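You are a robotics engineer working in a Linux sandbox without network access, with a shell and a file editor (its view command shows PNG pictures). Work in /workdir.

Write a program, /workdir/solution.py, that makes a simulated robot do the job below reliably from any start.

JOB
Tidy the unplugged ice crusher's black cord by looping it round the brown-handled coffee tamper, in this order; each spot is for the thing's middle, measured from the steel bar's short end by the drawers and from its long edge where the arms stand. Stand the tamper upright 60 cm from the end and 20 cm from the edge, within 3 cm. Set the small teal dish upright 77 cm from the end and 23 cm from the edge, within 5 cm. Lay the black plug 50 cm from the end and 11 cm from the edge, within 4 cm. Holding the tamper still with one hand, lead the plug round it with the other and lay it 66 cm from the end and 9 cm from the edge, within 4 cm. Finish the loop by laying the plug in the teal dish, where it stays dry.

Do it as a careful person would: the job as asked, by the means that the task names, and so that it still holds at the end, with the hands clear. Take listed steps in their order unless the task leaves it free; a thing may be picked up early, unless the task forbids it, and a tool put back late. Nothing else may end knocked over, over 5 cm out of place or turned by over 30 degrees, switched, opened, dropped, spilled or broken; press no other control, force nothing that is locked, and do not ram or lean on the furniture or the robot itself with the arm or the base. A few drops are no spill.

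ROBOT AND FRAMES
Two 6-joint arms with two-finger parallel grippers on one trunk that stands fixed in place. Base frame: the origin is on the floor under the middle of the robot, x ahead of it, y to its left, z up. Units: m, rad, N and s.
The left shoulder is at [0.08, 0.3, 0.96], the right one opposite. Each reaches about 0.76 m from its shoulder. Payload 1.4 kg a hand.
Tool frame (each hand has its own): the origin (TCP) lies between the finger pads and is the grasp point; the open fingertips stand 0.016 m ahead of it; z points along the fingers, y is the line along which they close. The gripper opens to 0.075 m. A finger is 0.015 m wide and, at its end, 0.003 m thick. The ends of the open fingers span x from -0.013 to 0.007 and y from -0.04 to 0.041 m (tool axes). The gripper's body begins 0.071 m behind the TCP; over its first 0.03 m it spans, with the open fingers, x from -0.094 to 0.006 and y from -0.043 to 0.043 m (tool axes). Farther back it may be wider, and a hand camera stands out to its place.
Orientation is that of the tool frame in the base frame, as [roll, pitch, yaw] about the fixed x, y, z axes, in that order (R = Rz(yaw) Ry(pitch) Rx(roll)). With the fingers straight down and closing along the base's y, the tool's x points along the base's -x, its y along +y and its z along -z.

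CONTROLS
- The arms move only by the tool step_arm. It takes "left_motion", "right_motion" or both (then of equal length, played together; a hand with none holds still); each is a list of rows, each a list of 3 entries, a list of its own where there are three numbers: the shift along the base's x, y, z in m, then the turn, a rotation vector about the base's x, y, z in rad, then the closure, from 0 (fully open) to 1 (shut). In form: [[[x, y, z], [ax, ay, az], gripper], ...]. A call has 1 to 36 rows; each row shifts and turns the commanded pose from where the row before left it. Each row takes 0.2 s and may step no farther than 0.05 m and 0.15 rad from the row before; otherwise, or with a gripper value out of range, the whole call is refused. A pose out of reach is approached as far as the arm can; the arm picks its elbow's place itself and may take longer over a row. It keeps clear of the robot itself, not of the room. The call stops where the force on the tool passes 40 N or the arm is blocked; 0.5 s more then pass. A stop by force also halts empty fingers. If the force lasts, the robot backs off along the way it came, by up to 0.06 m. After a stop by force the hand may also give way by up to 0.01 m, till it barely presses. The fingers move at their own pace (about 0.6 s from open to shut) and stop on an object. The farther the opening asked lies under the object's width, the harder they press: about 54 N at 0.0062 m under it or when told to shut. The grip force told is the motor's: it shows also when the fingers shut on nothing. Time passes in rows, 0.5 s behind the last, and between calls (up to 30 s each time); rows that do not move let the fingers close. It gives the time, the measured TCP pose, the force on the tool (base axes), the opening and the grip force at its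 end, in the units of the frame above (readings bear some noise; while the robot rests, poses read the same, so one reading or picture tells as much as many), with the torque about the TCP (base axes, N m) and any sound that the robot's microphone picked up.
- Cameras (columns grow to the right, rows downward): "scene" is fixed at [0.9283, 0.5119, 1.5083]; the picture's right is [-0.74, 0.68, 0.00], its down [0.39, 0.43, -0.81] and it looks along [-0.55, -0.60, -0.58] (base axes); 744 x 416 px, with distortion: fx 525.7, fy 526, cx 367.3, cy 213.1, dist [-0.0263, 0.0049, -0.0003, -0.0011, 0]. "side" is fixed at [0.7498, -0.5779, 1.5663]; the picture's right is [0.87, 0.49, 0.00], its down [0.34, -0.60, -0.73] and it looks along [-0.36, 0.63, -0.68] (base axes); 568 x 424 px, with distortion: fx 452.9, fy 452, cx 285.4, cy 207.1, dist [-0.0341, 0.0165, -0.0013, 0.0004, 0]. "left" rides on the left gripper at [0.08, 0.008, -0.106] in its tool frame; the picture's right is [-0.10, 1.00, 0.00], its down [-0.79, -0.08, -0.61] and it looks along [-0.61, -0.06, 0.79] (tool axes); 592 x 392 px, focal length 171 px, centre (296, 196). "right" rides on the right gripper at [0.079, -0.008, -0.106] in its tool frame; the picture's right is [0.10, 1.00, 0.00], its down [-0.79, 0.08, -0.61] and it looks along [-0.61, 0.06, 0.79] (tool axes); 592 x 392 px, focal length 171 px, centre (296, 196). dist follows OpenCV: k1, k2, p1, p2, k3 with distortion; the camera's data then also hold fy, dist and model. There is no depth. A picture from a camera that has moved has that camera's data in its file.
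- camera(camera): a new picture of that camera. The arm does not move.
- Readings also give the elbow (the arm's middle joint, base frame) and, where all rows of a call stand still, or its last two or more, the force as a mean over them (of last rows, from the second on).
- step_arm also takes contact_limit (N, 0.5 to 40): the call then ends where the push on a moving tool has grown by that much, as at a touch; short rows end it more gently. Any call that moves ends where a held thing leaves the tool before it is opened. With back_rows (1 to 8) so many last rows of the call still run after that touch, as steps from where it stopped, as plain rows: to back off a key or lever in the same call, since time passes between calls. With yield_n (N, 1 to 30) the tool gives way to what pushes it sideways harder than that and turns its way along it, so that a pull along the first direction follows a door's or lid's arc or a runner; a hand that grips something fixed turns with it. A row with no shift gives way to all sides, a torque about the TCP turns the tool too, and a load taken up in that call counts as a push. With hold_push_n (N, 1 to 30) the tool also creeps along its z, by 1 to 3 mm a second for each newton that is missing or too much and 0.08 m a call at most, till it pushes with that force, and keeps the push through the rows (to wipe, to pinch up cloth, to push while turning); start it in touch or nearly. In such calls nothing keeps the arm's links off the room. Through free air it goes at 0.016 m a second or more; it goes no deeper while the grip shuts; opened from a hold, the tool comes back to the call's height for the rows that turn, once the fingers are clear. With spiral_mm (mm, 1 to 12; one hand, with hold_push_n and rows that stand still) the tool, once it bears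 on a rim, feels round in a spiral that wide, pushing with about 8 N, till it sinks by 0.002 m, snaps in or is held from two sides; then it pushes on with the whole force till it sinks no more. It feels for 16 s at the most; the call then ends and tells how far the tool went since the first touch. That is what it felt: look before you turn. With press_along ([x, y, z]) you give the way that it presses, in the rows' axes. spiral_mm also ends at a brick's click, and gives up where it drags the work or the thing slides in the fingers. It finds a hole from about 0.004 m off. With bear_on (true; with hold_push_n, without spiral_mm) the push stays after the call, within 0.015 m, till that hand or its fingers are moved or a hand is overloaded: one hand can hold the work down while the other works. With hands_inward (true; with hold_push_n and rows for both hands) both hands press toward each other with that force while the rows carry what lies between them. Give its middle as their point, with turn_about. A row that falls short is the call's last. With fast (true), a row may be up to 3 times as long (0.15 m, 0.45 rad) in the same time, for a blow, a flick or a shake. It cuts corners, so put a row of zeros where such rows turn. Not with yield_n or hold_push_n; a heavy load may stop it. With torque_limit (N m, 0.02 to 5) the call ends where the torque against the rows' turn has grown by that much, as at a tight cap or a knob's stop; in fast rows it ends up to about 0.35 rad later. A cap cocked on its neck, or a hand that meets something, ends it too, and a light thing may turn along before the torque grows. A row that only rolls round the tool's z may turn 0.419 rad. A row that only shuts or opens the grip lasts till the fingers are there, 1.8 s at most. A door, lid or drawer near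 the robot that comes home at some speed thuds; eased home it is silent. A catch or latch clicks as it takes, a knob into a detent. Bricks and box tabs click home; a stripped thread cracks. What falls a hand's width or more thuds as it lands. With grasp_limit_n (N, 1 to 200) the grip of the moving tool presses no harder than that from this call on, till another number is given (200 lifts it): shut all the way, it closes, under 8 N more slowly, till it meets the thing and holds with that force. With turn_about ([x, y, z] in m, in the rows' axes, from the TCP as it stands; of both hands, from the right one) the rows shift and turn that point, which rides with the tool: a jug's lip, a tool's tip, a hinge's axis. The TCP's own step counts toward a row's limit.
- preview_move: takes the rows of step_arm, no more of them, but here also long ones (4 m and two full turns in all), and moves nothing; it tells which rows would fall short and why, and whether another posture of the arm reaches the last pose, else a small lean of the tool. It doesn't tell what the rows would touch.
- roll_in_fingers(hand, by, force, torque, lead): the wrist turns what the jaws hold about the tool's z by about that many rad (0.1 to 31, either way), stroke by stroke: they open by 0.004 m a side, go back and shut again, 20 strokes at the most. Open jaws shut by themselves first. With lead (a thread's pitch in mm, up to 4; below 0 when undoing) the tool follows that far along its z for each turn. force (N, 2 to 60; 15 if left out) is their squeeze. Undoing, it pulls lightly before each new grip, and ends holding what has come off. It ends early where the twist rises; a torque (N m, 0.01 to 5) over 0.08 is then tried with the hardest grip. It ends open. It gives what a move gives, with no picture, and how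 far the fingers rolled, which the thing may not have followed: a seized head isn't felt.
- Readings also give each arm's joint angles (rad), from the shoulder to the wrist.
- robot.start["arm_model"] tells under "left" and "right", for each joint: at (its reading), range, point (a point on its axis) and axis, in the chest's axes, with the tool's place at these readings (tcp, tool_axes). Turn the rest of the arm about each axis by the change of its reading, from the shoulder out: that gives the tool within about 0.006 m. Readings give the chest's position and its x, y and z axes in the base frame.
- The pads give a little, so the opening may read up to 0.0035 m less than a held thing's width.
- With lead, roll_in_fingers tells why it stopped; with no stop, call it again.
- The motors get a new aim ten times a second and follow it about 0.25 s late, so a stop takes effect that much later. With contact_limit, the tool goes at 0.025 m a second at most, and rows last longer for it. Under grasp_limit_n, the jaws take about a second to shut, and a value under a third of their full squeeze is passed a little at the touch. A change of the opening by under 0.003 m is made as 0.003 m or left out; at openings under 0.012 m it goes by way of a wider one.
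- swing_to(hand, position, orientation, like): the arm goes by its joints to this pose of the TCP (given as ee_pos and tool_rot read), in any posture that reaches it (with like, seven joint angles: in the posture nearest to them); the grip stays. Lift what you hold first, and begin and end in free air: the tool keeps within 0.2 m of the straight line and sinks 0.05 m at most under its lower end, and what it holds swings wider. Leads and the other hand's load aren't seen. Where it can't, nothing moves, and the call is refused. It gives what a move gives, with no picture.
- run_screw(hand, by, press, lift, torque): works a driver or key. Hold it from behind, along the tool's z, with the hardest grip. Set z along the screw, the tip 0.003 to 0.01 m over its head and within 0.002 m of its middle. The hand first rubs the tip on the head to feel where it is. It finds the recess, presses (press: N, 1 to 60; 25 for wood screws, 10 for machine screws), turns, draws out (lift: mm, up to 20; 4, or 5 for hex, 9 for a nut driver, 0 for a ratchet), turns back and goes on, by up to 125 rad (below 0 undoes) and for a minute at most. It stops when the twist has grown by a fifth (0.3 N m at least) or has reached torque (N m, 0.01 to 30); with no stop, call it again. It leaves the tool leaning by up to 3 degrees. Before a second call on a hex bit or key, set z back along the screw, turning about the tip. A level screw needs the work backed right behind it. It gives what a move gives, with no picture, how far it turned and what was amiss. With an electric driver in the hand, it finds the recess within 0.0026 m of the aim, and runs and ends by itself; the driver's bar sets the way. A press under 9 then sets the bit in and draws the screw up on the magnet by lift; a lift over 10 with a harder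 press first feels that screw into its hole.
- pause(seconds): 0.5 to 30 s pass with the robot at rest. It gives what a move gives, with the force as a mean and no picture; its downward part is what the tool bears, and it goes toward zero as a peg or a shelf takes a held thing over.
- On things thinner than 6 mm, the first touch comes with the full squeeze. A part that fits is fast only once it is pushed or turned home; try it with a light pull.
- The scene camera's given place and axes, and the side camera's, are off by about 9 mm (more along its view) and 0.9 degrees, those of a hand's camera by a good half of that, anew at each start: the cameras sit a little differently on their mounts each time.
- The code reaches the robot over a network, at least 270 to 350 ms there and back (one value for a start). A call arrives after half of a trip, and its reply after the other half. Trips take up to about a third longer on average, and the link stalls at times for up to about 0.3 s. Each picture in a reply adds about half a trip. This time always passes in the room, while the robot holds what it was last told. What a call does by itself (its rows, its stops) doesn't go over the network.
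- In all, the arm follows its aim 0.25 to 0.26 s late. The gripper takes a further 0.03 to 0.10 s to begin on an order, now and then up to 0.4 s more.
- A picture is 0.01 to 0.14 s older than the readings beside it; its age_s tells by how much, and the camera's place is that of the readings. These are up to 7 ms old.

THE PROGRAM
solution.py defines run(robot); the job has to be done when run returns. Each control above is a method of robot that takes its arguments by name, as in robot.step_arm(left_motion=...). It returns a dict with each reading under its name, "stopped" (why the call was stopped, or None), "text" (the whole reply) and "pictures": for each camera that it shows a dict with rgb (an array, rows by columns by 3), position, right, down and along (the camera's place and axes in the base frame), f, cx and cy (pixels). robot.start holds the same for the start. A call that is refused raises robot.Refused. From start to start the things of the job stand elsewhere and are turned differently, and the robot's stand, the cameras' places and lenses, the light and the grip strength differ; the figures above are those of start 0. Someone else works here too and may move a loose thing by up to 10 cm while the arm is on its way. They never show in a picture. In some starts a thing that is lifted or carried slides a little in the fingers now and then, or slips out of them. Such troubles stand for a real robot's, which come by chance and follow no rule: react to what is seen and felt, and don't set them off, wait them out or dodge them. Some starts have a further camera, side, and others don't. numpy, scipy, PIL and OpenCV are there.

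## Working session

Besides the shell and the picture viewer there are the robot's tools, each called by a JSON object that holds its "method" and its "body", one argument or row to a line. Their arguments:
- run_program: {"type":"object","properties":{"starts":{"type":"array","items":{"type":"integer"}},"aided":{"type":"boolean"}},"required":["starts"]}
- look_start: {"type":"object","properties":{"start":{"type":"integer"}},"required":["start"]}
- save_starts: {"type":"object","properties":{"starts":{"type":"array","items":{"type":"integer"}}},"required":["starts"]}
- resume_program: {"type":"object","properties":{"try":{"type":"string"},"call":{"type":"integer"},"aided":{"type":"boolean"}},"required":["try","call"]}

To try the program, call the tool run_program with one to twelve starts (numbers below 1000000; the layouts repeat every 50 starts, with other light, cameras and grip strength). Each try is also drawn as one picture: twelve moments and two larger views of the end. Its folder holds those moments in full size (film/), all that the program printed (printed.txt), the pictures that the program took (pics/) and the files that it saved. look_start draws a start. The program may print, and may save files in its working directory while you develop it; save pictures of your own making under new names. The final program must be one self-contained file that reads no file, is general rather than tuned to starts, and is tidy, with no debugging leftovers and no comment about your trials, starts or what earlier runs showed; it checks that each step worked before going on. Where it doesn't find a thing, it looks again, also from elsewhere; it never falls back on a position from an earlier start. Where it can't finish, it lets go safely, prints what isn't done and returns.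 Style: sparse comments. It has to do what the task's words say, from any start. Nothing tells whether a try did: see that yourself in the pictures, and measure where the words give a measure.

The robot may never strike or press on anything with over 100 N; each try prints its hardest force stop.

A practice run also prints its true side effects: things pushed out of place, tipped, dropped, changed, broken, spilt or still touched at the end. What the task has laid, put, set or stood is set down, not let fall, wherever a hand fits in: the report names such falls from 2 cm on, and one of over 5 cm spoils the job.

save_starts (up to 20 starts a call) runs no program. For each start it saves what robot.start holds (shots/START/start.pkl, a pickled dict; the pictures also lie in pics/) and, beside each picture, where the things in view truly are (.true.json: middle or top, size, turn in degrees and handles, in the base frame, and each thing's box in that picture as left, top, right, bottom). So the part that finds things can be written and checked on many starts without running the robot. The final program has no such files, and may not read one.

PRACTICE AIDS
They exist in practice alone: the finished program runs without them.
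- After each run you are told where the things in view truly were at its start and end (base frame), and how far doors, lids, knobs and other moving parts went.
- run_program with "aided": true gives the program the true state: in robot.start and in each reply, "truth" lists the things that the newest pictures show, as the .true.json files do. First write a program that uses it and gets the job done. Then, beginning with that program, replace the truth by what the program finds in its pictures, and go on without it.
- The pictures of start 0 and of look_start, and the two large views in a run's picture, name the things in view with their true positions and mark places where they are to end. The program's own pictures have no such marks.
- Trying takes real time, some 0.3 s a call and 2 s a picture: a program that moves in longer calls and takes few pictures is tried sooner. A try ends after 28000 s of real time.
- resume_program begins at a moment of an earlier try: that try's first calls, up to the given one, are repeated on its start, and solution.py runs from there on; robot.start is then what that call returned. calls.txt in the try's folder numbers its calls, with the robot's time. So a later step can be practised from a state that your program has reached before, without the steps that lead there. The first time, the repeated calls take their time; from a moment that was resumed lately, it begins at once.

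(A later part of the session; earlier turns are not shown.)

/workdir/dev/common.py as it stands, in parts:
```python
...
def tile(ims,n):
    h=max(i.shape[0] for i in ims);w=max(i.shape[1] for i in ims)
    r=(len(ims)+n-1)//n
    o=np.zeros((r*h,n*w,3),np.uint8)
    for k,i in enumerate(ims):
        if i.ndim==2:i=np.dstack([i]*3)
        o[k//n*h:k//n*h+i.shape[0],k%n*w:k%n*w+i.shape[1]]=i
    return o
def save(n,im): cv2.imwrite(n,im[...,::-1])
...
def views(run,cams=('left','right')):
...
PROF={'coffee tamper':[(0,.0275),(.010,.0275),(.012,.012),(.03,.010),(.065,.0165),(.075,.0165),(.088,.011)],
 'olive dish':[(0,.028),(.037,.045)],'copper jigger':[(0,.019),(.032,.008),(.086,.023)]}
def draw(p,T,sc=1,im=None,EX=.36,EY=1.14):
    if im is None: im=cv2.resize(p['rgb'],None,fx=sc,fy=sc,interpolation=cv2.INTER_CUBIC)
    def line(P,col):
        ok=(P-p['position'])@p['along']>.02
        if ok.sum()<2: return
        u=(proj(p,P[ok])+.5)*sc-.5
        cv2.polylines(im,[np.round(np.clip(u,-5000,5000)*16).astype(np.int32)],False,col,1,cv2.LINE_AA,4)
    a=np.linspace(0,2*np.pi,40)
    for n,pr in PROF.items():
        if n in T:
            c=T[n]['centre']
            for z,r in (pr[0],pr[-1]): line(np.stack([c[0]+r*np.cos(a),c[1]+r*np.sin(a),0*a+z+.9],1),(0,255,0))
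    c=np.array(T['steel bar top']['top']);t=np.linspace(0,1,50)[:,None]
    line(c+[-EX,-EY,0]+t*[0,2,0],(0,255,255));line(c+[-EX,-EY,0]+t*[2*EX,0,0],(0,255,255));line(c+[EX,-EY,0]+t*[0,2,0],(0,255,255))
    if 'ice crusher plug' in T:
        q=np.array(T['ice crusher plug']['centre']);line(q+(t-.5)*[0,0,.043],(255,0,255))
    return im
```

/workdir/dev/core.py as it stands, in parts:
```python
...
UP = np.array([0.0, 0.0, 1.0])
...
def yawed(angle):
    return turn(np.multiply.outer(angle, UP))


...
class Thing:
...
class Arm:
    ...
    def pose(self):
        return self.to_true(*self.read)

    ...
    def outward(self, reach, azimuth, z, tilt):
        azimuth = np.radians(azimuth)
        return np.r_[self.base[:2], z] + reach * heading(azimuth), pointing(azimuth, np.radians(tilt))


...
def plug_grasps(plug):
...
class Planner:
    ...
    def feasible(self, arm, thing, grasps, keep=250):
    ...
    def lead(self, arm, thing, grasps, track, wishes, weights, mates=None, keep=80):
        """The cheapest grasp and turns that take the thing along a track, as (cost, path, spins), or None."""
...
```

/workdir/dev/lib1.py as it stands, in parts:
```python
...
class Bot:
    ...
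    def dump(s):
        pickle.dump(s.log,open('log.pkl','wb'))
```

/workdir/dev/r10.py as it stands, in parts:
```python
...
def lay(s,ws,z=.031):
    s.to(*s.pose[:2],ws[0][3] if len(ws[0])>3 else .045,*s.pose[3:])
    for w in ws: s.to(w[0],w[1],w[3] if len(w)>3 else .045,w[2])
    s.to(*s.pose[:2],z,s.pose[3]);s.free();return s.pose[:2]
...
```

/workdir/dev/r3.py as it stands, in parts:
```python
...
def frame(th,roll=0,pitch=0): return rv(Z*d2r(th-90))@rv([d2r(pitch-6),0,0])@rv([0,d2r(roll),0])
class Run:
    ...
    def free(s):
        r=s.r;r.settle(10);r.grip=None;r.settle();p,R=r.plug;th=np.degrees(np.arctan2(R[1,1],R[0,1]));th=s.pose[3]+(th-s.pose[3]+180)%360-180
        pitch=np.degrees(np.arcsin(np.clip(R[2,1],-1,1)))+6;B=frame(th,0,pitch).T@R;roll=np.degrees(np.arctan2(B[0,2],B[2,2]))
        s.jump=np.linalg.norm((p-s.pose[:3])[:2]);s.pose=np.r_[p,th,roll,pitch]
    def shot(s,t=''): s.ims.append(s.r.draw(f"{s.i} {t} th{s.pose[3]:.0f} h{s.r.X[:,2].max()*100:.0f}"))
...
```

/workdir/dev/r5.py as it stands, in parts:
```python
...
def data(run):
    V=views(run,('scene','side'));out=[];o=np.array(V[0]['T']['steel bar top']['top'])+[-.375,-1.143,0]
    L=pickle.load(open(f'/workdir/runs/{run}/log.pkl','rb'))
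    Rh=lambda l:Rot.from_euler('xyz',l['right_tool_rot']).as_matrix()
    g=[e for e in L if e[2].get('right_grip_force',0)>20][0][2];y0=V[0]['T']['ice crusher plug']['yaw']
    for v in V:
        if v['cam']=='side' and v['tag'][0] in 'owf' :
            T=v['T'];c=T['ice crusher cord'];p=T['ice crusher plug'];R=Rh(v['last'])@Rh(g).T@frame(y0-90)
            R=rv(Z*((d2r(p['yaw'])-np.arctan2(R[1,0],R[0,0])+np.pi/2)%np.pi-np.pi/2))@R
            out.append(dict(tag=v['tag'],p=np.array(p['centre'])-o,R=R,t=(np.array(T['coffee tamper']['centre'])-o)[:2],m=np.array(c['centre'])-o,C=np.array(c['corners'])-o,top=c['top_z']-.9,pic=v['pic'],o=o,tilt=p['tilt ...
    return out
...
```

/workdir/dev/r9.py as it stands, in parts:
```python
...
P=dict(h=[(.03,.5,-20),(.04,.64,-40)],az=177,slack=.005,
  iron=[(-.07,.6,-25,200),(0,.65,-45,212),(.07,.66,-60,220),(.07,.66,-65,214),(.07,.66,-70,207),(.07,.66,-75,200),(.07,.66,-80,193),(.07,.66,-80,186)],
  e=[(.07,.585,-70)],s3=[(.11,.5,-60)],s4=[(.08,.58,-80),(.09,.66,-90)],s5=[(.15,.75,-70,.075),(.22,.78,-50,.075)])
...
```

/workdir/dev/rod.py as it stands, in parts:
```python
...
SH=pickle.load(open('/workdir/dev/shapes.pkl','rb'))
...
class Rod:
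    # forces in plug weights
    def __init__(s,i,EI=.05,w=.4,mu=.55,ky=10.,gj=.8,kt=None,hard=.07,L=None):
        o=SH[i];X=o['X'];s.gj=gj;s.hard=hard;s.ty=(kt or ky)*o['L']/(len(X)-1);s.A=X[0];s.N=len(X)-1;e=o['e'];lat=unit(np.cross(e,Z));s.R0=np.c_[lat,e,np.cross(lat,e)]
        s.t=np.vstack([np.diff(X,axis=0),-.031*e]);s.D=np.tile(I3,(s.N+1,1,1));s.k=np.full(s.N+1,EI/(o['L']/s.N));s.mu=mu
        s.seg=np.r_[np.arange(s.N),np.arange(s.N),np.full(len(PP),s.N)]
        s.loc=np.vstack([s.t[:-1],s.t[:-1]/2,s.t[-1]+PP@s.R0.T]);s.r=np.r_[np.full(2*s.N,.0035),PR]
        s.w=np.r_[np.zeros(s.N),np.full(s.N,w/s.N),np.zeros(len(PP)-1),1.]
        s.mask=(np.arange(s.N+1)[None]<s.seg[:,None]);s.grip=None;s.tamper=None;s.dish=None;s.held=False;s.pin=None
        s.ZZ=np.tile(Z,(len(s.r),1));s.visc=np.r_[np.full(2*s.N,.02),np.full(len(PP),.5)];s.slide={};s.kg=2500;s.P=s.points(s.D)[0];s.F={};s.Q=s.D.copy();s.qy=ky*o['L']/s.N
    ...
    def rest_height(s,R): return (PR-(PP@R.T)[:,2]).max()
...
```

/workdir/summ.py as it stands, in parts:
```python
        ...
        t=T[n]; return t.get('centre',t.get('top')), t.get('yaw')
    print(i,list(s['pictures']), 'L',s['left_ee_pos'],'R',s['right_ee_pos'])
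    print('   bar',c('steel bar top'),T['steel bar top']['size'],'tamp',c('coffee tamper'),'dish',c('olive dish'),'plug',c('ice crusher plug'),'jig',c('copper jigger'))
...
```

View /workdir/view/m.png

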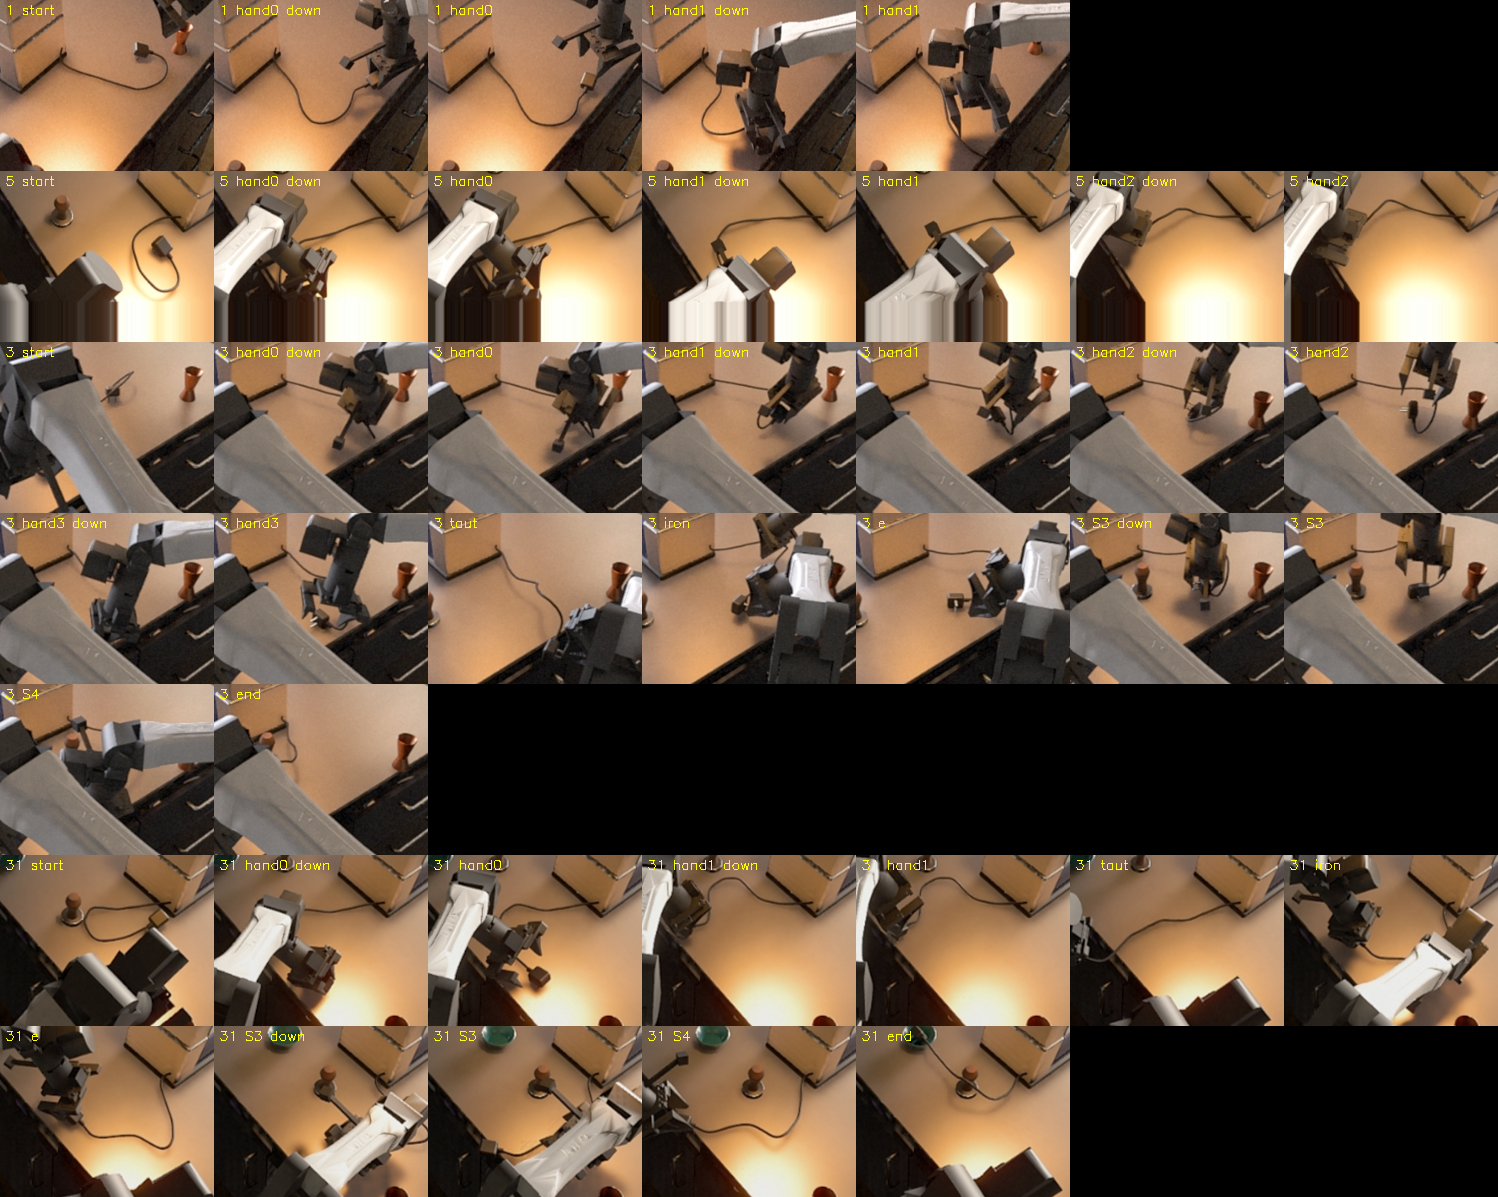

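```bash
cd /workdir; for r in 018_start0 018_start13 019_start1 019_start5 019_start12 019_start17 019_start31 019_start3; do echo $r; grep -E '^thetas|^lagA|^over|^post' runs/$r/notes.txt | uniq | tr -d '\n' | tr -s ' ' | sed 's/thetas//g' | cut -c1-520; echo; done
```

```text
018_start0
 [ 54. -16. -6. -6.] [ -5. -45. -55. -75. -75. -75.]lagA [0.006 0.044 0.01 ] lagL [-0.01 -0.001 0.003] NonelagA [-0.001 0.008 0.007] lagL [-0.001 -0.001 -0. ] NonelagA [-0.007 0.004 0.006] lagL [ 0. 0. -0.] NonelagA [-0.003 0.001 0.005] lagL [0.001 0. 0.001] NonelagA [ 0.042 -0.007 0.007] lagL [ 0.002 -0. 0.001] NonelagA [ 0.044 -0.003 0.006] lagL [-0.002 0.003 -0.003] NonelagA [0.062 0.01 0.03 ] lagL [-0.001 0.004 -0.002] stopped in row 13 (right hand): the arm was blocked; the commanded pose is now the measured o

018_start13
 [ 45. -15. -15. -15.] [-47. -47. -57. -77. -67. -67.]lagA [0. 0.013 0.001] lagL [-0.006 -0.001 0.003] NonelagA [0.005 0.006 0.008] lagL [-0.002 -0.002 0. ] NonelagA [0.008 0.006 0.001] lagL [-0.002 -0. -0. ] NonelagA [0.006 0.006 0.001] lagL [-0.002 0. -0.001] NonelagA [0.029 0.002 0.003] lagL [-0.001 0.003 -0.002] NonelagA [0.041 0.009 0.013] lagL [0. 0.001 0. ] NonelagA [0.075 0.012 0.024] lagL [-0.003 0.003 -0.003] stopped in row 12 (right hand): the arm was blocked; the commanded pose is now the measured one [

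019_start1
 [206. 66. 66.] [ 94. -6. -36. -36.] [-52. -52. -62. -62. -72.]

019_start5
 [269. 149. 139.] [125. 75. 75.] [ 92. -8. -78. -58.] [145. 25. 15.] [75. 5. 5.]

019_start12
 [ -7. -17. -37. -37.] [-68. -48. -68. -68. -68.]post [-10. 33.] 0.041 0.032over 0.023lagA [0.001 0.037 0.005] lagL [-0.026 -0.001 0.001] fell short [-84. -84. -84.] [-78. -68. -78. -78.]

019_start17
 [-91. -31. -41. -41.] [-79. -49. -69. -69. -69.]post [10. 30.] 0.036 0.073over 0.01lagA [ 0.01 0.027 -0. ] lagL [-0.006 -0.001 0.004] None [-79. -59. -59.] [-83. -73. -73. -73.]

019_start31
 [169. 99. 99.] [76. -4. -4. -4.] [ 6. -44. -64. -64. -64.]post [ 0. 39.] 0.035 0.037over 0.012lagA [0.004 0.02 0.002] lagL [-0.009 -0.001 0.002] None [-77. -77. -77.] [-49. -49. -29. -29.]

019_start3
 [304. 194. 194.] [187. 87. 87.] [206. 96. 86.] [181. 91. 91.] [216. 126. 106.] [-109. -49. -39. -39.] [-162. -62. -72. -72. -72.]post [-10. 36.] -0.013 0.023over 0.027lagA [0.009 0.043 0.014] lagL [-0.004 -0.003 -0.007] None [ 19. -51. -51.] [-44. -44. -24. -24.]
```

```bash
cd /workdir/dev; cat > r11.py <<'E'
from r10 import *
D={0:[([(.02,.53,-16),(.03,.66,-6)],(34,648,-5))],13:[([(.02,.53,-15),(.03,.66,-15)],(42,661,-47))],17:[([(.02,.53,-31),(.03,.66,-41)],(76,617,-89))],
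12:[([(.02,.53,-17),(.03,.66,-37)],(45,628,-78))],31:[([(.06,.45,99)],(84,467,96)),([(.02,.53,-4),(.03,.66,-4)],(34,661,6))],
1:[([(.06,.45,66)],(62,450,104)),([(.02,.53,-6),(.03,.66,-36)],(-24,679,-52))],5:[([(.06,.45,139)],(63,467,135)),([(.06,.45,75)],(53,456,102)),([(.02,.53,-8),(.03,.66,-58)],(-3,678,999))]}
def f(a):
    i,k=a;s=Run(i,**k);o=''
    for ws,real in D[i]:
        lay(s,ws);o+=f"  {(s.pose[:2]*1000).round().astype(int)} {s.pose[3]:.0f} r{s.pose[4]:.0f}"+(f" (real {real})" if not k else '');s.shot()
    return o,s.ims
if __name__=='__main__':
    K=[{},dict(ky=7),dict(mu=.8),dict(EI=.03)]
    with Pool(2) as p: out=p.map(f,[(i,k) for k in K for i in D])
    for n,i in enumerate(D):
        for m,k in enumerate(K): print(i,k,out[m*len(D)+n][0])
E
OMP_NUM_THREADS=1 python r11.py
```

```text
0 {}   [ 31 658] -9 r1 (real (34, 648, -5))
0 {'ky': 7}   [ 31 658] -12 r1
0 {'mu': 0.8}   [ 31 658] -9 r1
0 {'EI': 0.03}   [ 31 658] -9 r1
13 {}   [ 76 618] -34 r7 (real (42, 661, -47))
13 {'ky': 7}   [ 66 631] -34 r2
13 {'mu': 0.8}   [ 71 629] -37 r6
13 {'EI': 0.03}   [ 67 635] -39 r2
17 {}   [120 573] -98 r0 (real (76, 617, -89))
17 {'ky': 7}   [ 96 599] -84 r1
17 {'mu': 0.8}   [ 98 598] -93 r-0
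17 {'EI': 0.03}   [ 86 608] -88 r-0
12 {}   [118 544] -79 r1 (real (45, 628, -78))
12 {'ky': 7}   [ 86 583] -69 r5
12 {'mu': 0.8}   [108 575] -85 r-0
12 {'EI': 0.03}   [ 98 596] -86 r-2
31 {}   [132 472] 110 r3 (real (84, 467, 96))  [ 67 614] 28 r2 (real (34, 661, 6))
31 {'ky': 7}   [121 469] 108 r3  [ 50 630] 11 r2
31 {'mu': 0.8}   [103 465] 100 r5  [ 50 637] 18 r3
31 {'EI': 0.03}   [ 92 461] 97 r4  [ 44 643] 14 r3
1 {}   [ 48 454] 98 r-14 (real (62, 450, 104))  [  5 656] -1 r-16 (real (-24, 679, -52))
1 {'ky': 7}   [ 48 453] 90 r-15  [ 10 663] -11 r-13
1 {'mu': 0.8}   [ 47 453] 96 r-16  [ 20 670] -0 r-18
1 {'EI': 0.03}   [ 48 454] 96 r-15  [ 22 671] 1 r-19
5 {}   [146 447] 285 r-90 (real (63, 467, 135))  [137 437] 177 r5 (real (53, 456, 102))  [ 38 613] 7 r64 (real (-3, 678, 999))
5 {'ky': 7}   [135 449] 190 r-12  [109 432] 116 r31  [ 30 632] -11 r32
5 {'mu': 0.8}   [125 441] 270 r-88  [120 429] 36 r144  [ 27 623] -13 r68
5 {'EI': 0.03}   [124 442] 266 r-84  [115 440] 129 r29  [ 30 627] -1 r69
```

```bash
cd /workdir/dev; cat > k4.py <<'E'
from k3 import *
def dense(rows,step=.03):
    rows=np.array(rows,float);out=[rows[0]]
    for a,b in zip(rows,rows[1:]):
        n=int(np.ceil(max(np.linalg.norm(b[:3]-a[:3])/step,abs(b[3]-a[3])/20,1)));out+=[a+(b-a)*t for t in np.linspace(0,1,n+1)[1:]]
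    return np.array(out)
def trial(s,side,at,th,way):
    L,A,pl,o=s;arm=L if side=='L' else A;other=A if side=='L' else L
    other.read=other.outward(.27,10 if other is L else -10,1.1,28)
    t=Thing('plug',o+[*at,0]);t.middle=t.at+.031*UP;t.axes=yawed(np.radians(th+90));pl.world.things['plug']=t
    D=dense([(*at,0,th,0),(*at,.02,th,0)]+way);g=pl.feasible(arm,t,plug_grasps(t))
    r=pl.lead(arm,t,g,o+D[:,:3],np.radians(D[:,3]-th),D[:,4]) if len(g.p) else None
    return f"{th+np.degrees(r[2][-1]):4.0f}/{r[0]:4.1f}" if r else '   none  '
if __name__=='__main__':
  S=[S[i] for i in(0,2,5,7)]
  for H in((.07,.72),(.06,.75)):
    print('right to',H)
    for th in(160,120,80,40,0,-60): print(th,*[trial(s,'R',(.1,.45),th,[(.04,.58,.015,0,0),(*H,.015,-20,.5),(*H,0,-20,2)]) for s in S])
    print('left from',H)
    for th in(140,110,80,60,40,20,0,-60,-100,-130): print(th,*[trial(s,'L',H,th,[(-.08,.65,.02,-45,.3),(-.08,.651,.02,-45,2)]) for s in S])
E
OMP_NUM_THREADS=1 python k4.py
```

```text
right to (0.07, 0.72)
160   70/13.6   60/10.8   60/11.9   10/ 4.1
120   40/ 7.1   20/ 4.7   30/ 5.0  -20/ 0.7
80   10/ 2.9  -10/ 2.1  -10/ 2.0  -20/ 0.3
40  -20/ 0.3  -20/ 0.2  -20/ 0.3  -20/ 0.2
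0  -20/ 0.4  -20/ 0.2  -20/ 0.2  -20/ 0.1
-60  -20/ 0.4  -20/ 0.2  -20/ 0.2  -20/ 0.2
left from (0.07, 0.72)
140  -10/ 4.3   10/ 4.0   10/ 3.2    0/ 2.3
110  -30/ 3.1  -40/ 3.0   10/ 2.9    0/ 2.3
80  -20/ 1.4  -10/ 2.8  -40/ 1.1    0/ 2.0
60  -40/ 1.0  -40/ 0.8  -40/ 0.5  -40/ 0.5
40  -40/ 0.5  -40/ 0.6  -40/ 0.4  -40/ 0.4
20  -40/ 0.3  -40/ 0.3  -40/ 0.2  -40/ 0.3
0  -40/ 0.2  -40/ 0.2  -40/ 0.2  -40/ 0.2
-60  -50/ 0.2  -50/ 0.2  -50/ 0.2  -50/ 0.2
-100  -50/ 0.5  -50/ 0.4  -50/ 0.3  -50/ 0.2
-130  -60/ 1.1  -50/ 0.9  -50/ 0.4  -50/ 0.4
right to (0.06, 0.75)
160   80/15.7   70/12.4   70/12.8   20/ 4.6
120   50/ 8.1   20/ 5.2   30/ 5.8  -20/ 0.7
80   20/ 3.2  -10/ 2.2    0/ 2.5  -20/ 0.5
40  -20/ 0.4  -20/ 0.2  -20/ 0.3  -20/ 0.2
0  -10/ 0.5  -20/ 0.2  -20/ 0.3  -20/ 0.2
-60  -20/ 0.4  -20/ 0.2  -20/ 0.3  -20/ 0.2
left from (0.06, 0.75)
140  -10/ 4.1   10/ 3.4   10/ 3.1    0/ 2.4
110  -30/ 3.1  -40/ 3.0   10/ 2.8    0/ 2.2
80  -40/ 0.9  -30/ 1.6  -40/ 1.0    0/ 2.0
60  -40/ 0.7  -40/ 0.7  -40/ 0.4  -40/ 0.5
40  -40/ 0.4  -40/ 0.4  -40/ 0.3  -40/ 0.4
20  -40/ 0.3  -40/ 0.3  -40/ 0.2  -40/ 0.3
0  -40/ 0.2  -40/ 0.2  -40/ 0.2  -40/ 0.2
-60  -50/ 0.2  -50/ 0.2  -50/ 0.2  -50/ 0.2
-100  -50/ 0.4  -50/ 0.3  -50/ 0.3  -50/ 0.2
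-130  -60/ 1.0  -60/ 0.8  -50/ 0.4  -50/ 0.4
```

```bash
cd /workdir/dev; sed -i 's/EI=.05,w=.4,mu=.55,ky=10./EI=.033,w=.4,mu=.55,ky=9./' rod.py; cat > r12.py <<'E'
from r10 import *
def hand(i,H,T,thr,dH,thH):
    s=Run(i);log=[];jig=1
    if i==42: s.pose[3]+=360
    for n in range(4):
        if s.pose[3]<thr: break
        lay(s,[(*T,s.pose[3]-115)]);log.append(s.pose.copy())
    t0=s.pose[3];t=max(t0-dH,thH) if t0>thH else max(t0,thH-20)
    lay(s,[(.05,.58,(t0+t)/2),(*H,t)]);log.append(s.pose.copy());return s,log
C=[((.07,.72),(.1,.44),130,80,-20),((.07,.72),(.1,.44),130,50,0),((.06,.75),(.1,.44),130,80,-20),((.07,.72),(.06,.44),130,80,-20),((.07,.72),(.06,.44),170,80,-20)]
def f(a):
    s,log=hand(a[0],*C[a[1]]);return np.r_[s.pose,len(log),min(l[0] for l in log)]
if __name__=='__main__':
    I=list(SH);np.set_printoptions(precision=3,suppress=True,linewidth=200)
    with Pool(2) as p:
      for c in range(len(C)):
        R=np.array(p.map(f,[(i,c) for i in I]));q=lambda v:np.percentile(v,[0,10,50,90,100])
        print(C[c],'\n u',q(R[:,0]),'v',q(R[:,1]),'th',q(R[:,3]).round(),'rolled',[(I[k],int(R[k,4])) for k in np.nonzero(abs(R[:,4])>45)[0]],'lays',R[:,6].mean().round(1),'umin',q(R[:,7])[:2],flush=True)
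E
time OMP_NUM_THREADS=1 python r12.py
```

```text
((0.07, 0.72), (0.1, 0.44), 130, 80, -20) 
 u [0.037 0.054 0.073 0.107 0.132] v [0.611 0.646 0.7   0.722 0.725] th [-90. -81. -18.  44. 252.] rolled [(5, -179)] lays 1.8 umin [0.037 0.054]
((0.07, 0.72), (0.1, 0.44), 130, 50, 0) 
 u [0.043 0.054 0.073 0.106 0.128] v [0.619 0.653 0.701 0.717 0.719] th [-74. -66.  -8.  91. 273.] rolled [(5, -111)] lays 1.8 umin [0.043 0.054]
((0.06, 0.75), (0.1, 0.44), 130, 80, -20) 
 u [0.036 0.056 0.073 0.102 0.12 ] v [0.637 0.679 0.722 0.75  0.754] th [-94. -83. -24.  35. 249.] rolled [(5, 101)] lays 1.8 umin [0.036 0.056]
((0.07, 0.72), (0.06, 0.44), 130, 80, -20) 
 u [0.033 0.055 0.073 0.107 0.132] v [0.611 0.647 0.7   0.72  0.726] th [-90. -81.  -6.  55. 256.] rolled [(5, 94), (46, -46)] lays 1.8 umin [0.033 0.053]
((0.07, 0.72), (0.06, 0.44), 170, 80, -20) 
 u [0.054 0.059 0.078 0.107 0.132] v [0.611 0.647 0.696 0.717 0.718] th [-90. -81.  10.  71. 256.] rolled [(5, 94), (46, -46)] lays 1.6 umin [0.049 0.058]
real	1m17.878s
user	2m18.889s
sys	0m0.108s
```

```bash
cd /workdir; python - <<'E'
import sys; sys.path.insert(0,'/workdir/dev')
from common import *
last=None
for v in views('019_start3',('scene','left','right')):
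    c=v['T']['copper jigger']['centre']
    if last is None or np.linalg.norm(np.subtract(c,last))>.003: print(v['tag'],v['cam'],v['last']['clock'],c,v['last']['right_ee_pos'],v['last']['right_tool_rot'])
    last=c
E
awk '/== S3$/,/== S4 down/' runs/019_start3/notes.txt | tail -22 | cut -c1-210
```

```text
start scene 0.0 [0.5, -0.35, 0.943] [0.3064, -0.2975, 0.8844] [3.135, 0.005, -3.131]
hand2 right 125.2 [0.459, -0.273, 0.943] [0.4101, -0.2369, 0.9913] [-2.962, 0.433, -2.88]
hand2 right 136.2 [0.453, -0.275, 0.943] [0.5436, -0.2664, 0.9255] [-3.026, 0.253, -1.992]
hand2 down scene 154.2 [0.43, -0.263, 0.943] [0.5342, -0.1544, 0.9389] [2.878, 0.272, 2.067]
  step right 1 t 365.2 [0.5249, -0.16, 0.9329] F [-6.6, -1.9, -2.5] w 0.045 51.6 
  step right 2 t 366.5 [0.5262, -0.1612, 0.9218] F [3.3, 2.8, 2.4] w 0.045 51.4 
  step right 1 t 367.6 [0.5255, -0.1617, 0.9217] F [4.7, 2.8, 1.5] w 0.045 50.6 
== S3 down
  step right 3 t 369.9 [0.5256, -0.1617, 0.9214] F [-0.2, -0.3, -0.8] w 0.06 0.0 
  step right 6 t 372.5 [0.5042, -0.1504, 0.9802] F [-7.6, -4.2, -2.9] w 0.06 0.0 
  step right 3 t 374.2 [0.5047, -0.1506, 0.9806] F [-0.3, -0.6, 1.2] w 0.075 0.1 
== S3
== S4
thetas [-44. -44. -24. -24.]
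plan plug right 0.784 spin 20.0 tilt 32.0 y [-0.687 -0.726 -0.016] 0.098
  step right 27 t 381.8 [0.4859, -0.128, 0.9876] F [-5.2, -3.9, -0.9] w 0.075 0.1 
  step right 3 t 383.9 [0.4858, -0.1281, 0.9876] F [-1.5, -0.9, 0.6] w 0.075 0.1 
  step right 4 t 385.6 [0.493, -0.1374, 0.9502] F [-2.3, -1.3, 0.7] w 0.075 0.0 
  step right 3 t 387.7 [0.5035, -0.1454, 0.9231] F [2.0, 1.8, 1.6] w 0.075 0.1 
  step right 3 t 390.2 [0.5036, -0.1457, 0.9233] F [-3.7, -1.8, 0.4] w 0.041 50.5 
  step right 17 t 395.4 [0.4962, 0.0211, 0.9267] F [7.1, 9.3, 1.3] w 0.041 50.0 
  step right 1 t 396.5 [0.4935, 0.0273, 0.927] F [7.0, 7.6, -0.1] w 0.041 49.8 
  step right 1 t 397.6 [0.4947, 0.0285, 0.9331] F [1.2, 1.3, -1.7] w 0.041 50.5 
  step right 2 t 399.0 [0.4959, 0.0293, 0.926] F [5.5, 7.9, 0.3] w 0.041 50.8 
  step right 1 t 400.1 [0.4958, 0.0288, 0.9255] F [4.8, 5.4, 1.5] w 0.041 49.6 
== S4 down
```

```bash
cd /workdir; awk '/== hand1 down/,/== hand2 down/' runs/019_start3/notes.txt | cut -c1-230 | head -24; python - <<'E'
import sys; sys.path.insert(0,'/workdir/dev')
from common import *
ims=[]
for v in views('019_start3',('scene','left','right')):
    if 105<v['last']['clock']<156: 
        im=cv2.resize(v['pic']['rgb'],(375,248));cv2.putText(im,f"{v['tag']} {v['last']['clock']}",(5,16),0,.5,(255,255,0),1);ims.append(im);print(v['last']['clock'],v['T']['copper jigger']['centre'],v['T']['copper jigger']['yaw'],v['T']['ice crusher plug']['centre'])
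save('/workdir/view/m.png',tile(ims[:12],4))
E
```

```text
== hand1 down
  step right 3 t 115.6 [0.4993, -0.178, 0.927] F [20.9, 10.4, -0.4] w 0.062 9.4 
  step right 6 t 117.2 [0.5, -0.1778, 0.9311] F [23.9, 11.8, -1.8] w 0.061 9.3  right hand out of reach, approached as far as the arm can: row 1 (row 1: joint 4 at its end (1 is at the shoulder); short by 0.009 m and 0.0 rad)
  step right 3 t 118.7 [0.4925, -0.1798, 0.9284] F [18.7, 9.5, -3.0] w 0.075 1.8 
== hand1
== hand2
thetas [181.  91.  91.]
plan plug right 3.158 spin -100.0 tilt 20.0 y [-0.243  0.95   0.198] 0.141
  step right 21 t 125.2 [0.4101, -0.2369, 0.9913] F [1.2, -0.9, -2.8] w 0.075 0.1 
MOVED far
thetas [216. 126. 106.]
plan plug right 15.994 spin -140.0 tilt 16.0 y [-0.896  0.43  -0.108] 0.15
  step right 13 t 129.6 [0.5327, -0.2694, 0.9982] F [-0.9, 0.7, -0.4] w 0.075 0.1 
  step right 3 t 131.5 [0.5327, -0.2695, 0.9981] F [-5.0, 0.4, -1.6] w 0.075 0.0 
  step right 4 t 133.2 [0.5404, -0.2687, 0.9479] F [10.1, -0.1, 3.1] w 0.075 0.1 
  step right 2 t 135.1 [0.5429, -0.268, 0.924] F [1.9, -0.3, -0.3] w 0.075 0.0 
  step right 1 t 136.2 [0.5436, -0.2664, 0.9255] F [2.4, -1.6, -1.3] w 0.075 0.1 
  step right 3 t 138.7 [0.5439, -0.2662, 0.9275] F [1.9, -1.0, 0.3] w 0.046 50.7 
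  step right 35 t 147.2 [0.5345, -0.1435, 0.946] F [23.4, 10.3, -1.7] w 0.046 50.9 
  step right 8 t 148.7 [0.5292, -0.1501, 0.9463] F [14.9, 7.4, -5.5] w 0.046 51.4  right hand out of reach, approached as far as the arm can: row 3 (row 3: joint 4 at its end (1 is at the shoulder); short by 0.01 m and 0.052 rad)
  step right 7 t 149.8 [0.5293, -0.1506, 0.9452] F [11.7, 7.1, -7.7] w 0.046 50.7  right hand out of reach, approached as far as the arm can: row 1 (row 1: joint 4 at its end (1 is at the shoulder); short by 0.006 m and 0.035 rad)
  step right 7 t 150.9 [0.5293, -0.1507, 0.9456] F [21.9, 10.3, -2.8] w 0.046 51.7  right hand out of reach, approached as far as the arm can: row 1 (row 1: joint 4 at its end (1 is at the shoulder); short by 0.006 m and 0.035 rad
  step right 11 t 152.7 [0.5325, -0.1534, 0.9415] F [19.5, 10.5, -5.0] w 0.046 51.4  right hand out of reach, approached as far as the arm can: row 4 (row 4: joint 4 at its end (1 is at the shoulder); short by 0.006 m and 0.052 ra
  step right 11 t 154.2 [0.5342, -0.1544, 0.9389] F [22.8, 12.9, -3.2] w 0.046 50.2  right hand out of reach, approached as far as the arm can: row 3 (row 3: joint 4 at its end (1 is at the shoulder); short by 0.004 m and 0.035 ra
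113.2 [0.5, -0.35, 0.943] 90.0 [0.513, -0.166, 0.927]
115.6 [0.5, -0.35, 0.943] 90.0 [0.51, -0.174, 0.921]
118.7 [0.5, -0.35, 0.943] 90.0 [0.509, -0.168, 0.921]
118.7 [0.5, -0.35, 0.943] 90.0 [0.509, -0.168, 0.921]
125.2 [0.459, -0.273, 0.943] -2.0 [0.544, -0.265, 0.918]
129.6 [0.459, -0.273, 0.943] -2.0 [0.544, -0.265, 0.918]
133.2 [0.458, -0.274, 0.943] -1.0 [0.544, -0.265, 0.918]
136.2 [0.453, -0.275, 0.943] 1.0 [0.544, -0.265, 0.918]
138.7 [0.453, -0.275, 0.943] 1.0 [0.543, -0.264, 0.919]
154.2 [0.43, -0.263, 0.943] 27.0 [0.545, -0.149, 0.932]
```

View /workdir/view/m.png

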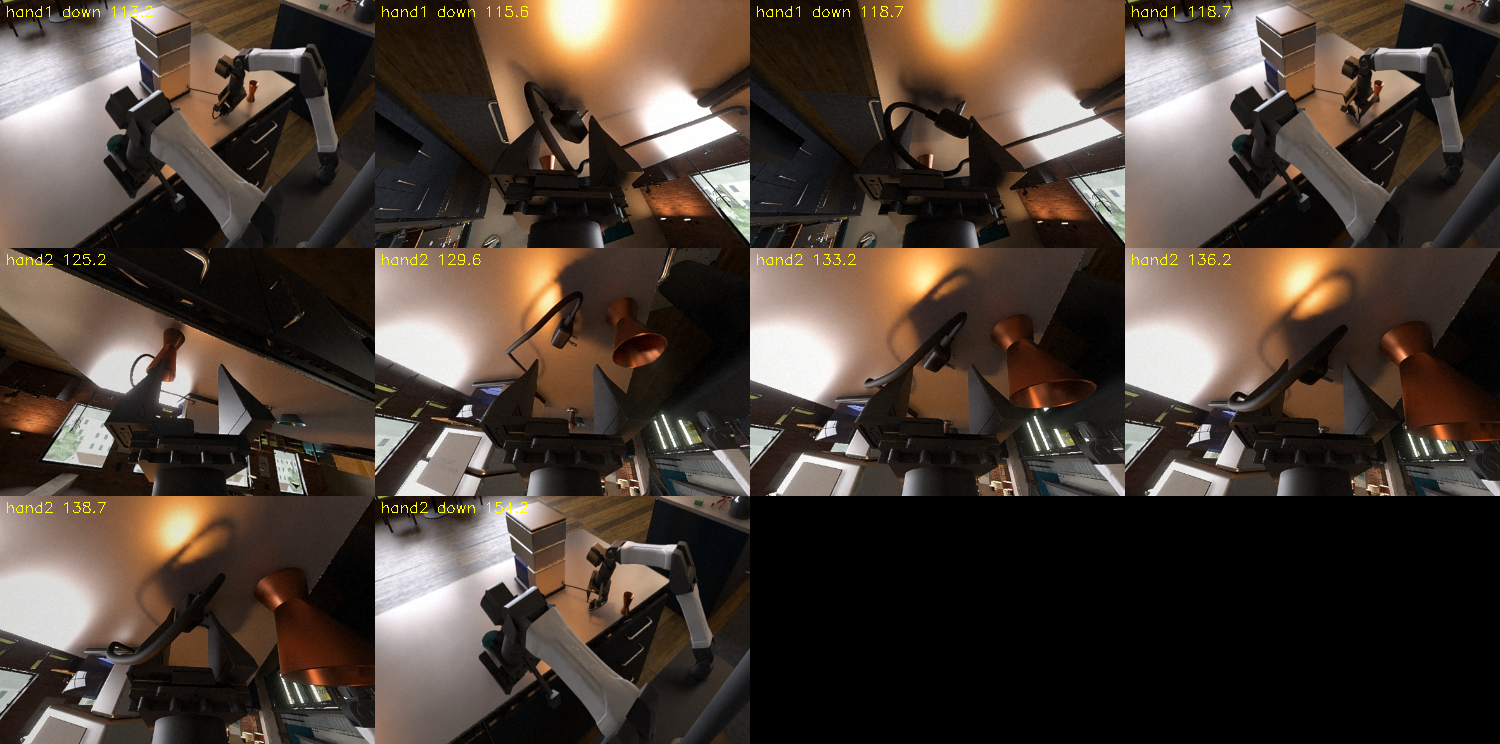

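```bash
cd /workdir/dev; cat > r13.py <<'E'
from r10 import *
TT=np.array([(30,.04,.55),(80,.07,.44),(130,.11,.40),(180,.16,.39),(230,.20,.40),(280,.23,.43),(330,.24,.45)])
def T(t): return (np.interp(t,TT[:,0],TT[:,1]),np.interp(t,TT[:,0],TT[:,2]),t)
def hand(i,H=(.06,.75),thr=135,dH=80,thH=-20,dT=110):
    s=Run(i);log=[];s.shot()
    if i==42: s.pose[3]+=360
    for n in range(4):
        t=s.pose[3]
        if t<thr: break
        lay(s,([T(t-dT/2)] if t>200 else [])+[T(t-dT)]);log.append(s.pose.copy());s.shot(f"r{s.pose[4]:.0f}")
    t0=s.pose[3];t=max(t0-dH,thH) if t0>thH else max(t0,thH-20)
    lay(s,[(.05,.58,(t0+t)/2),(*H,t)]);log.append(s.pose.copy());s.shot(f"r{s.pose[4]:.0f}");return s,log
def f(i):
    s,log=hand(i);ims=s.ims;s.ims=[];return np.r_[s.pose,len(log),min(l[0] for l in log)],ims,s
if __name__=='__main__':
    I=list(SH);np.set_printoptions(precision=3,suppress=True,linewidth=200)
    with Pool(2) as p: out=p.map(f,I)
    R=np.array([o[0] for o in out]);q=lambda v:np.percentile(v,[0,10,50,90,100])
    print(' u',q(R[:,0]),'v',q(R[:,1]),'th',q(R[:,3]).round(),'rolled',[(I[k],int(R[k,4])) for k in np.nonzero(abs(R[:,4])>45)[0]],'lays',R[:,6].mean().round(1),'umin',q(R[:,7])[:2],flush=True)
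    pickle.dump({i:o[2].__dict__ for i,o in zip(I,out)},open('handed.pkl','wb'))
    save('/workdir/view/m.png',tile([im for i in(3,4,5,27,46,30) for im in (out[I.index(i)][1]+[out[0][1][0]*0]*5)[:5]],5))
E
time OMP_NUM_THREADS=1 python r13.py
```

```text
 u [0.032 0.055 0.074 0.102 0.12 ] v [0.637 0.678 0.722 0.751 0.754] th [-94. -83.  -6.  48. 286.] rolled [(5, 177)] lays 1.8 umin [0.032 0.041]
real	0m11.917s
user	0m21.083s
sys	0m0.078s
```

View /workdir/view/m.png

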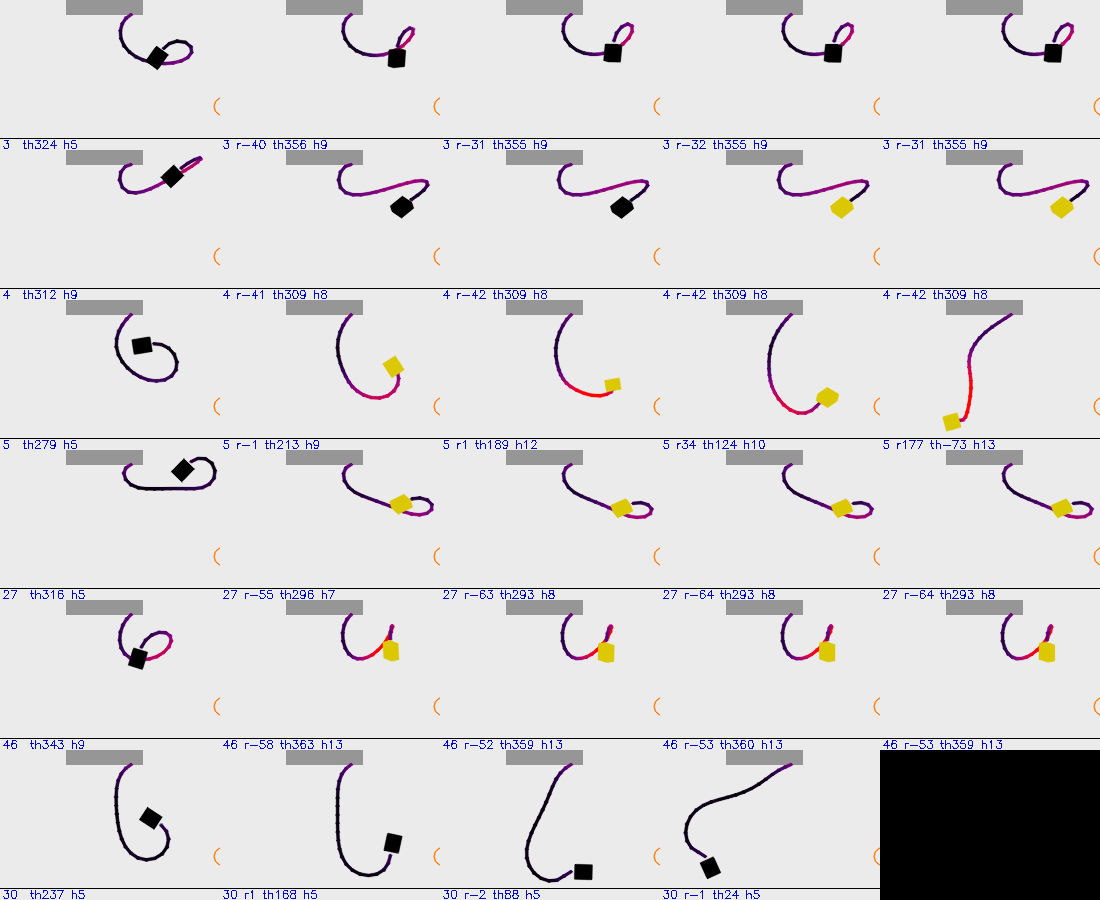

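```bash
cd /workdir/dev; cat > r14.py <<'E'
from r10 import *
def wind(s):
    X=s.r.X;p,R=s.r.plug;Y=np.vstack([X[::1,:2],p[:2]]);P=[Y[0]]
    for y in Y:
        if np.linalg.norm(y-P[-1])>.015: P.append(y)
    d=np.diff(P,axis=0);a=np.degrees(np.unwrap(np.r_[np.pi,np.arctan2(d[:,1],d[:,0])])[-1]-np.pi);return a+(s.pose[3]-a+180)%360-180
def lay2(s,ws):
    s.to(*s.pose[:2],.055,*s.pose[3:]);rp=s.pose[4:].copy()
    for w in ws: s.to(w[0],w[1],.055,w[2],*rp)
    s.shot('held') if 0 else 0
    s.to(*s.pose[:2],s.r.rest_height(frame(*s.pose[3:])),*s.pose[3:]);s.free();s.pose[3]=wind(s)
def hand(i,H=(.06,.75),dT=110,U=-.07):
    s=Run(i);log=[];s.shot()
    if i==42: s.pose[3]+=360
    for n in range(4):
        t=s.pose[3]
        if t<100 and n: break
        if t>110: lay2(s,([(.14,.40,t-.4*dT)] if t>200 and n==0 else [])+[(.02,.46,t-.8*dT),(U,.5,t-dT),(-.02,.66,t-dT),(*H,t-dT)])
        else: e=max(t-80,-20) if t>-20 else max(t,-40);lay2(s,[(.05,.58,(t+e)/2),(*H,e)])
        log.append(s.pose.copy());s.shot(f"r{s.pose[4]:.0f} u{s.pose[0]*100:.0f}")
    return s,log
def f(a):
    s,log=hand(a[0],**a[1]);ims=s.ims;s.ims=[];return np.r_[s.pose,len(log),min(l[0] for l in log)],ims,s
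if __name__=='__main__':
    I=list(SH);np.set_printoptions(precision=3,suppress=True,linewidth=200);ims=[]
    for k in({},dict(U=-.1,dT=140)):
      with Pool(2) as p: out=p.map(f,[(i,k) for i in I])
      R=np.array([o[0] for o in out]);q=lambda v:np.percentile(v,[0,10,50,90,100])
      print(' u',q(R[:,0]),'v',q(R[:,1]),'th',q(R[:,3]).round(),'rolled',[(I[k],int(R[k,4])) for k in np.nonzero(abs(R[:,4])>45)[0]],'lays',R[:,6].mean().round(1),'umin',q(R[:,7])[:2],[I[k] for k in np.nonzero(R[:,7]<.03)[0]],flush=True)
      ims.append([(out[I.index(i)][1]+[out[0][1][0]*0]*5)[:4] for i in(3,4,5,27,46,30,1)])
      if not k: pickle.dump({i:o[2].__dict__ for i,o in zip(I,out)},open('handed.pkl','wb'))
    save('/workdir/view/m.png',tile([im for a,b in zip(*ims) for im in a+b[1:]],7))
E
time OMP_NUM_THREADS=1 python r14.py
```

```text
 u [0.05  0.057 0.065 0.101 0.119] v [0.638 0.683 0.729 0.747 0.766] th [-188.  -91.  -10.   75.   98.] rolled [(5, -45), (20, -62)] lays 1.1 umin [0.05  0.057] []
 u [0.022 0.053 0.062 0.101 0.119] v [0.638 0.682 0.74  0.75  0.752] th [-225.  -89.   -5.   59.   92.] rolled [(4, -48), (5, -77)] lays 1.1 umin [0.022 0.053] [25]
real	0m19.783s
user	0m34.976s
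sys	0m0.135s
```

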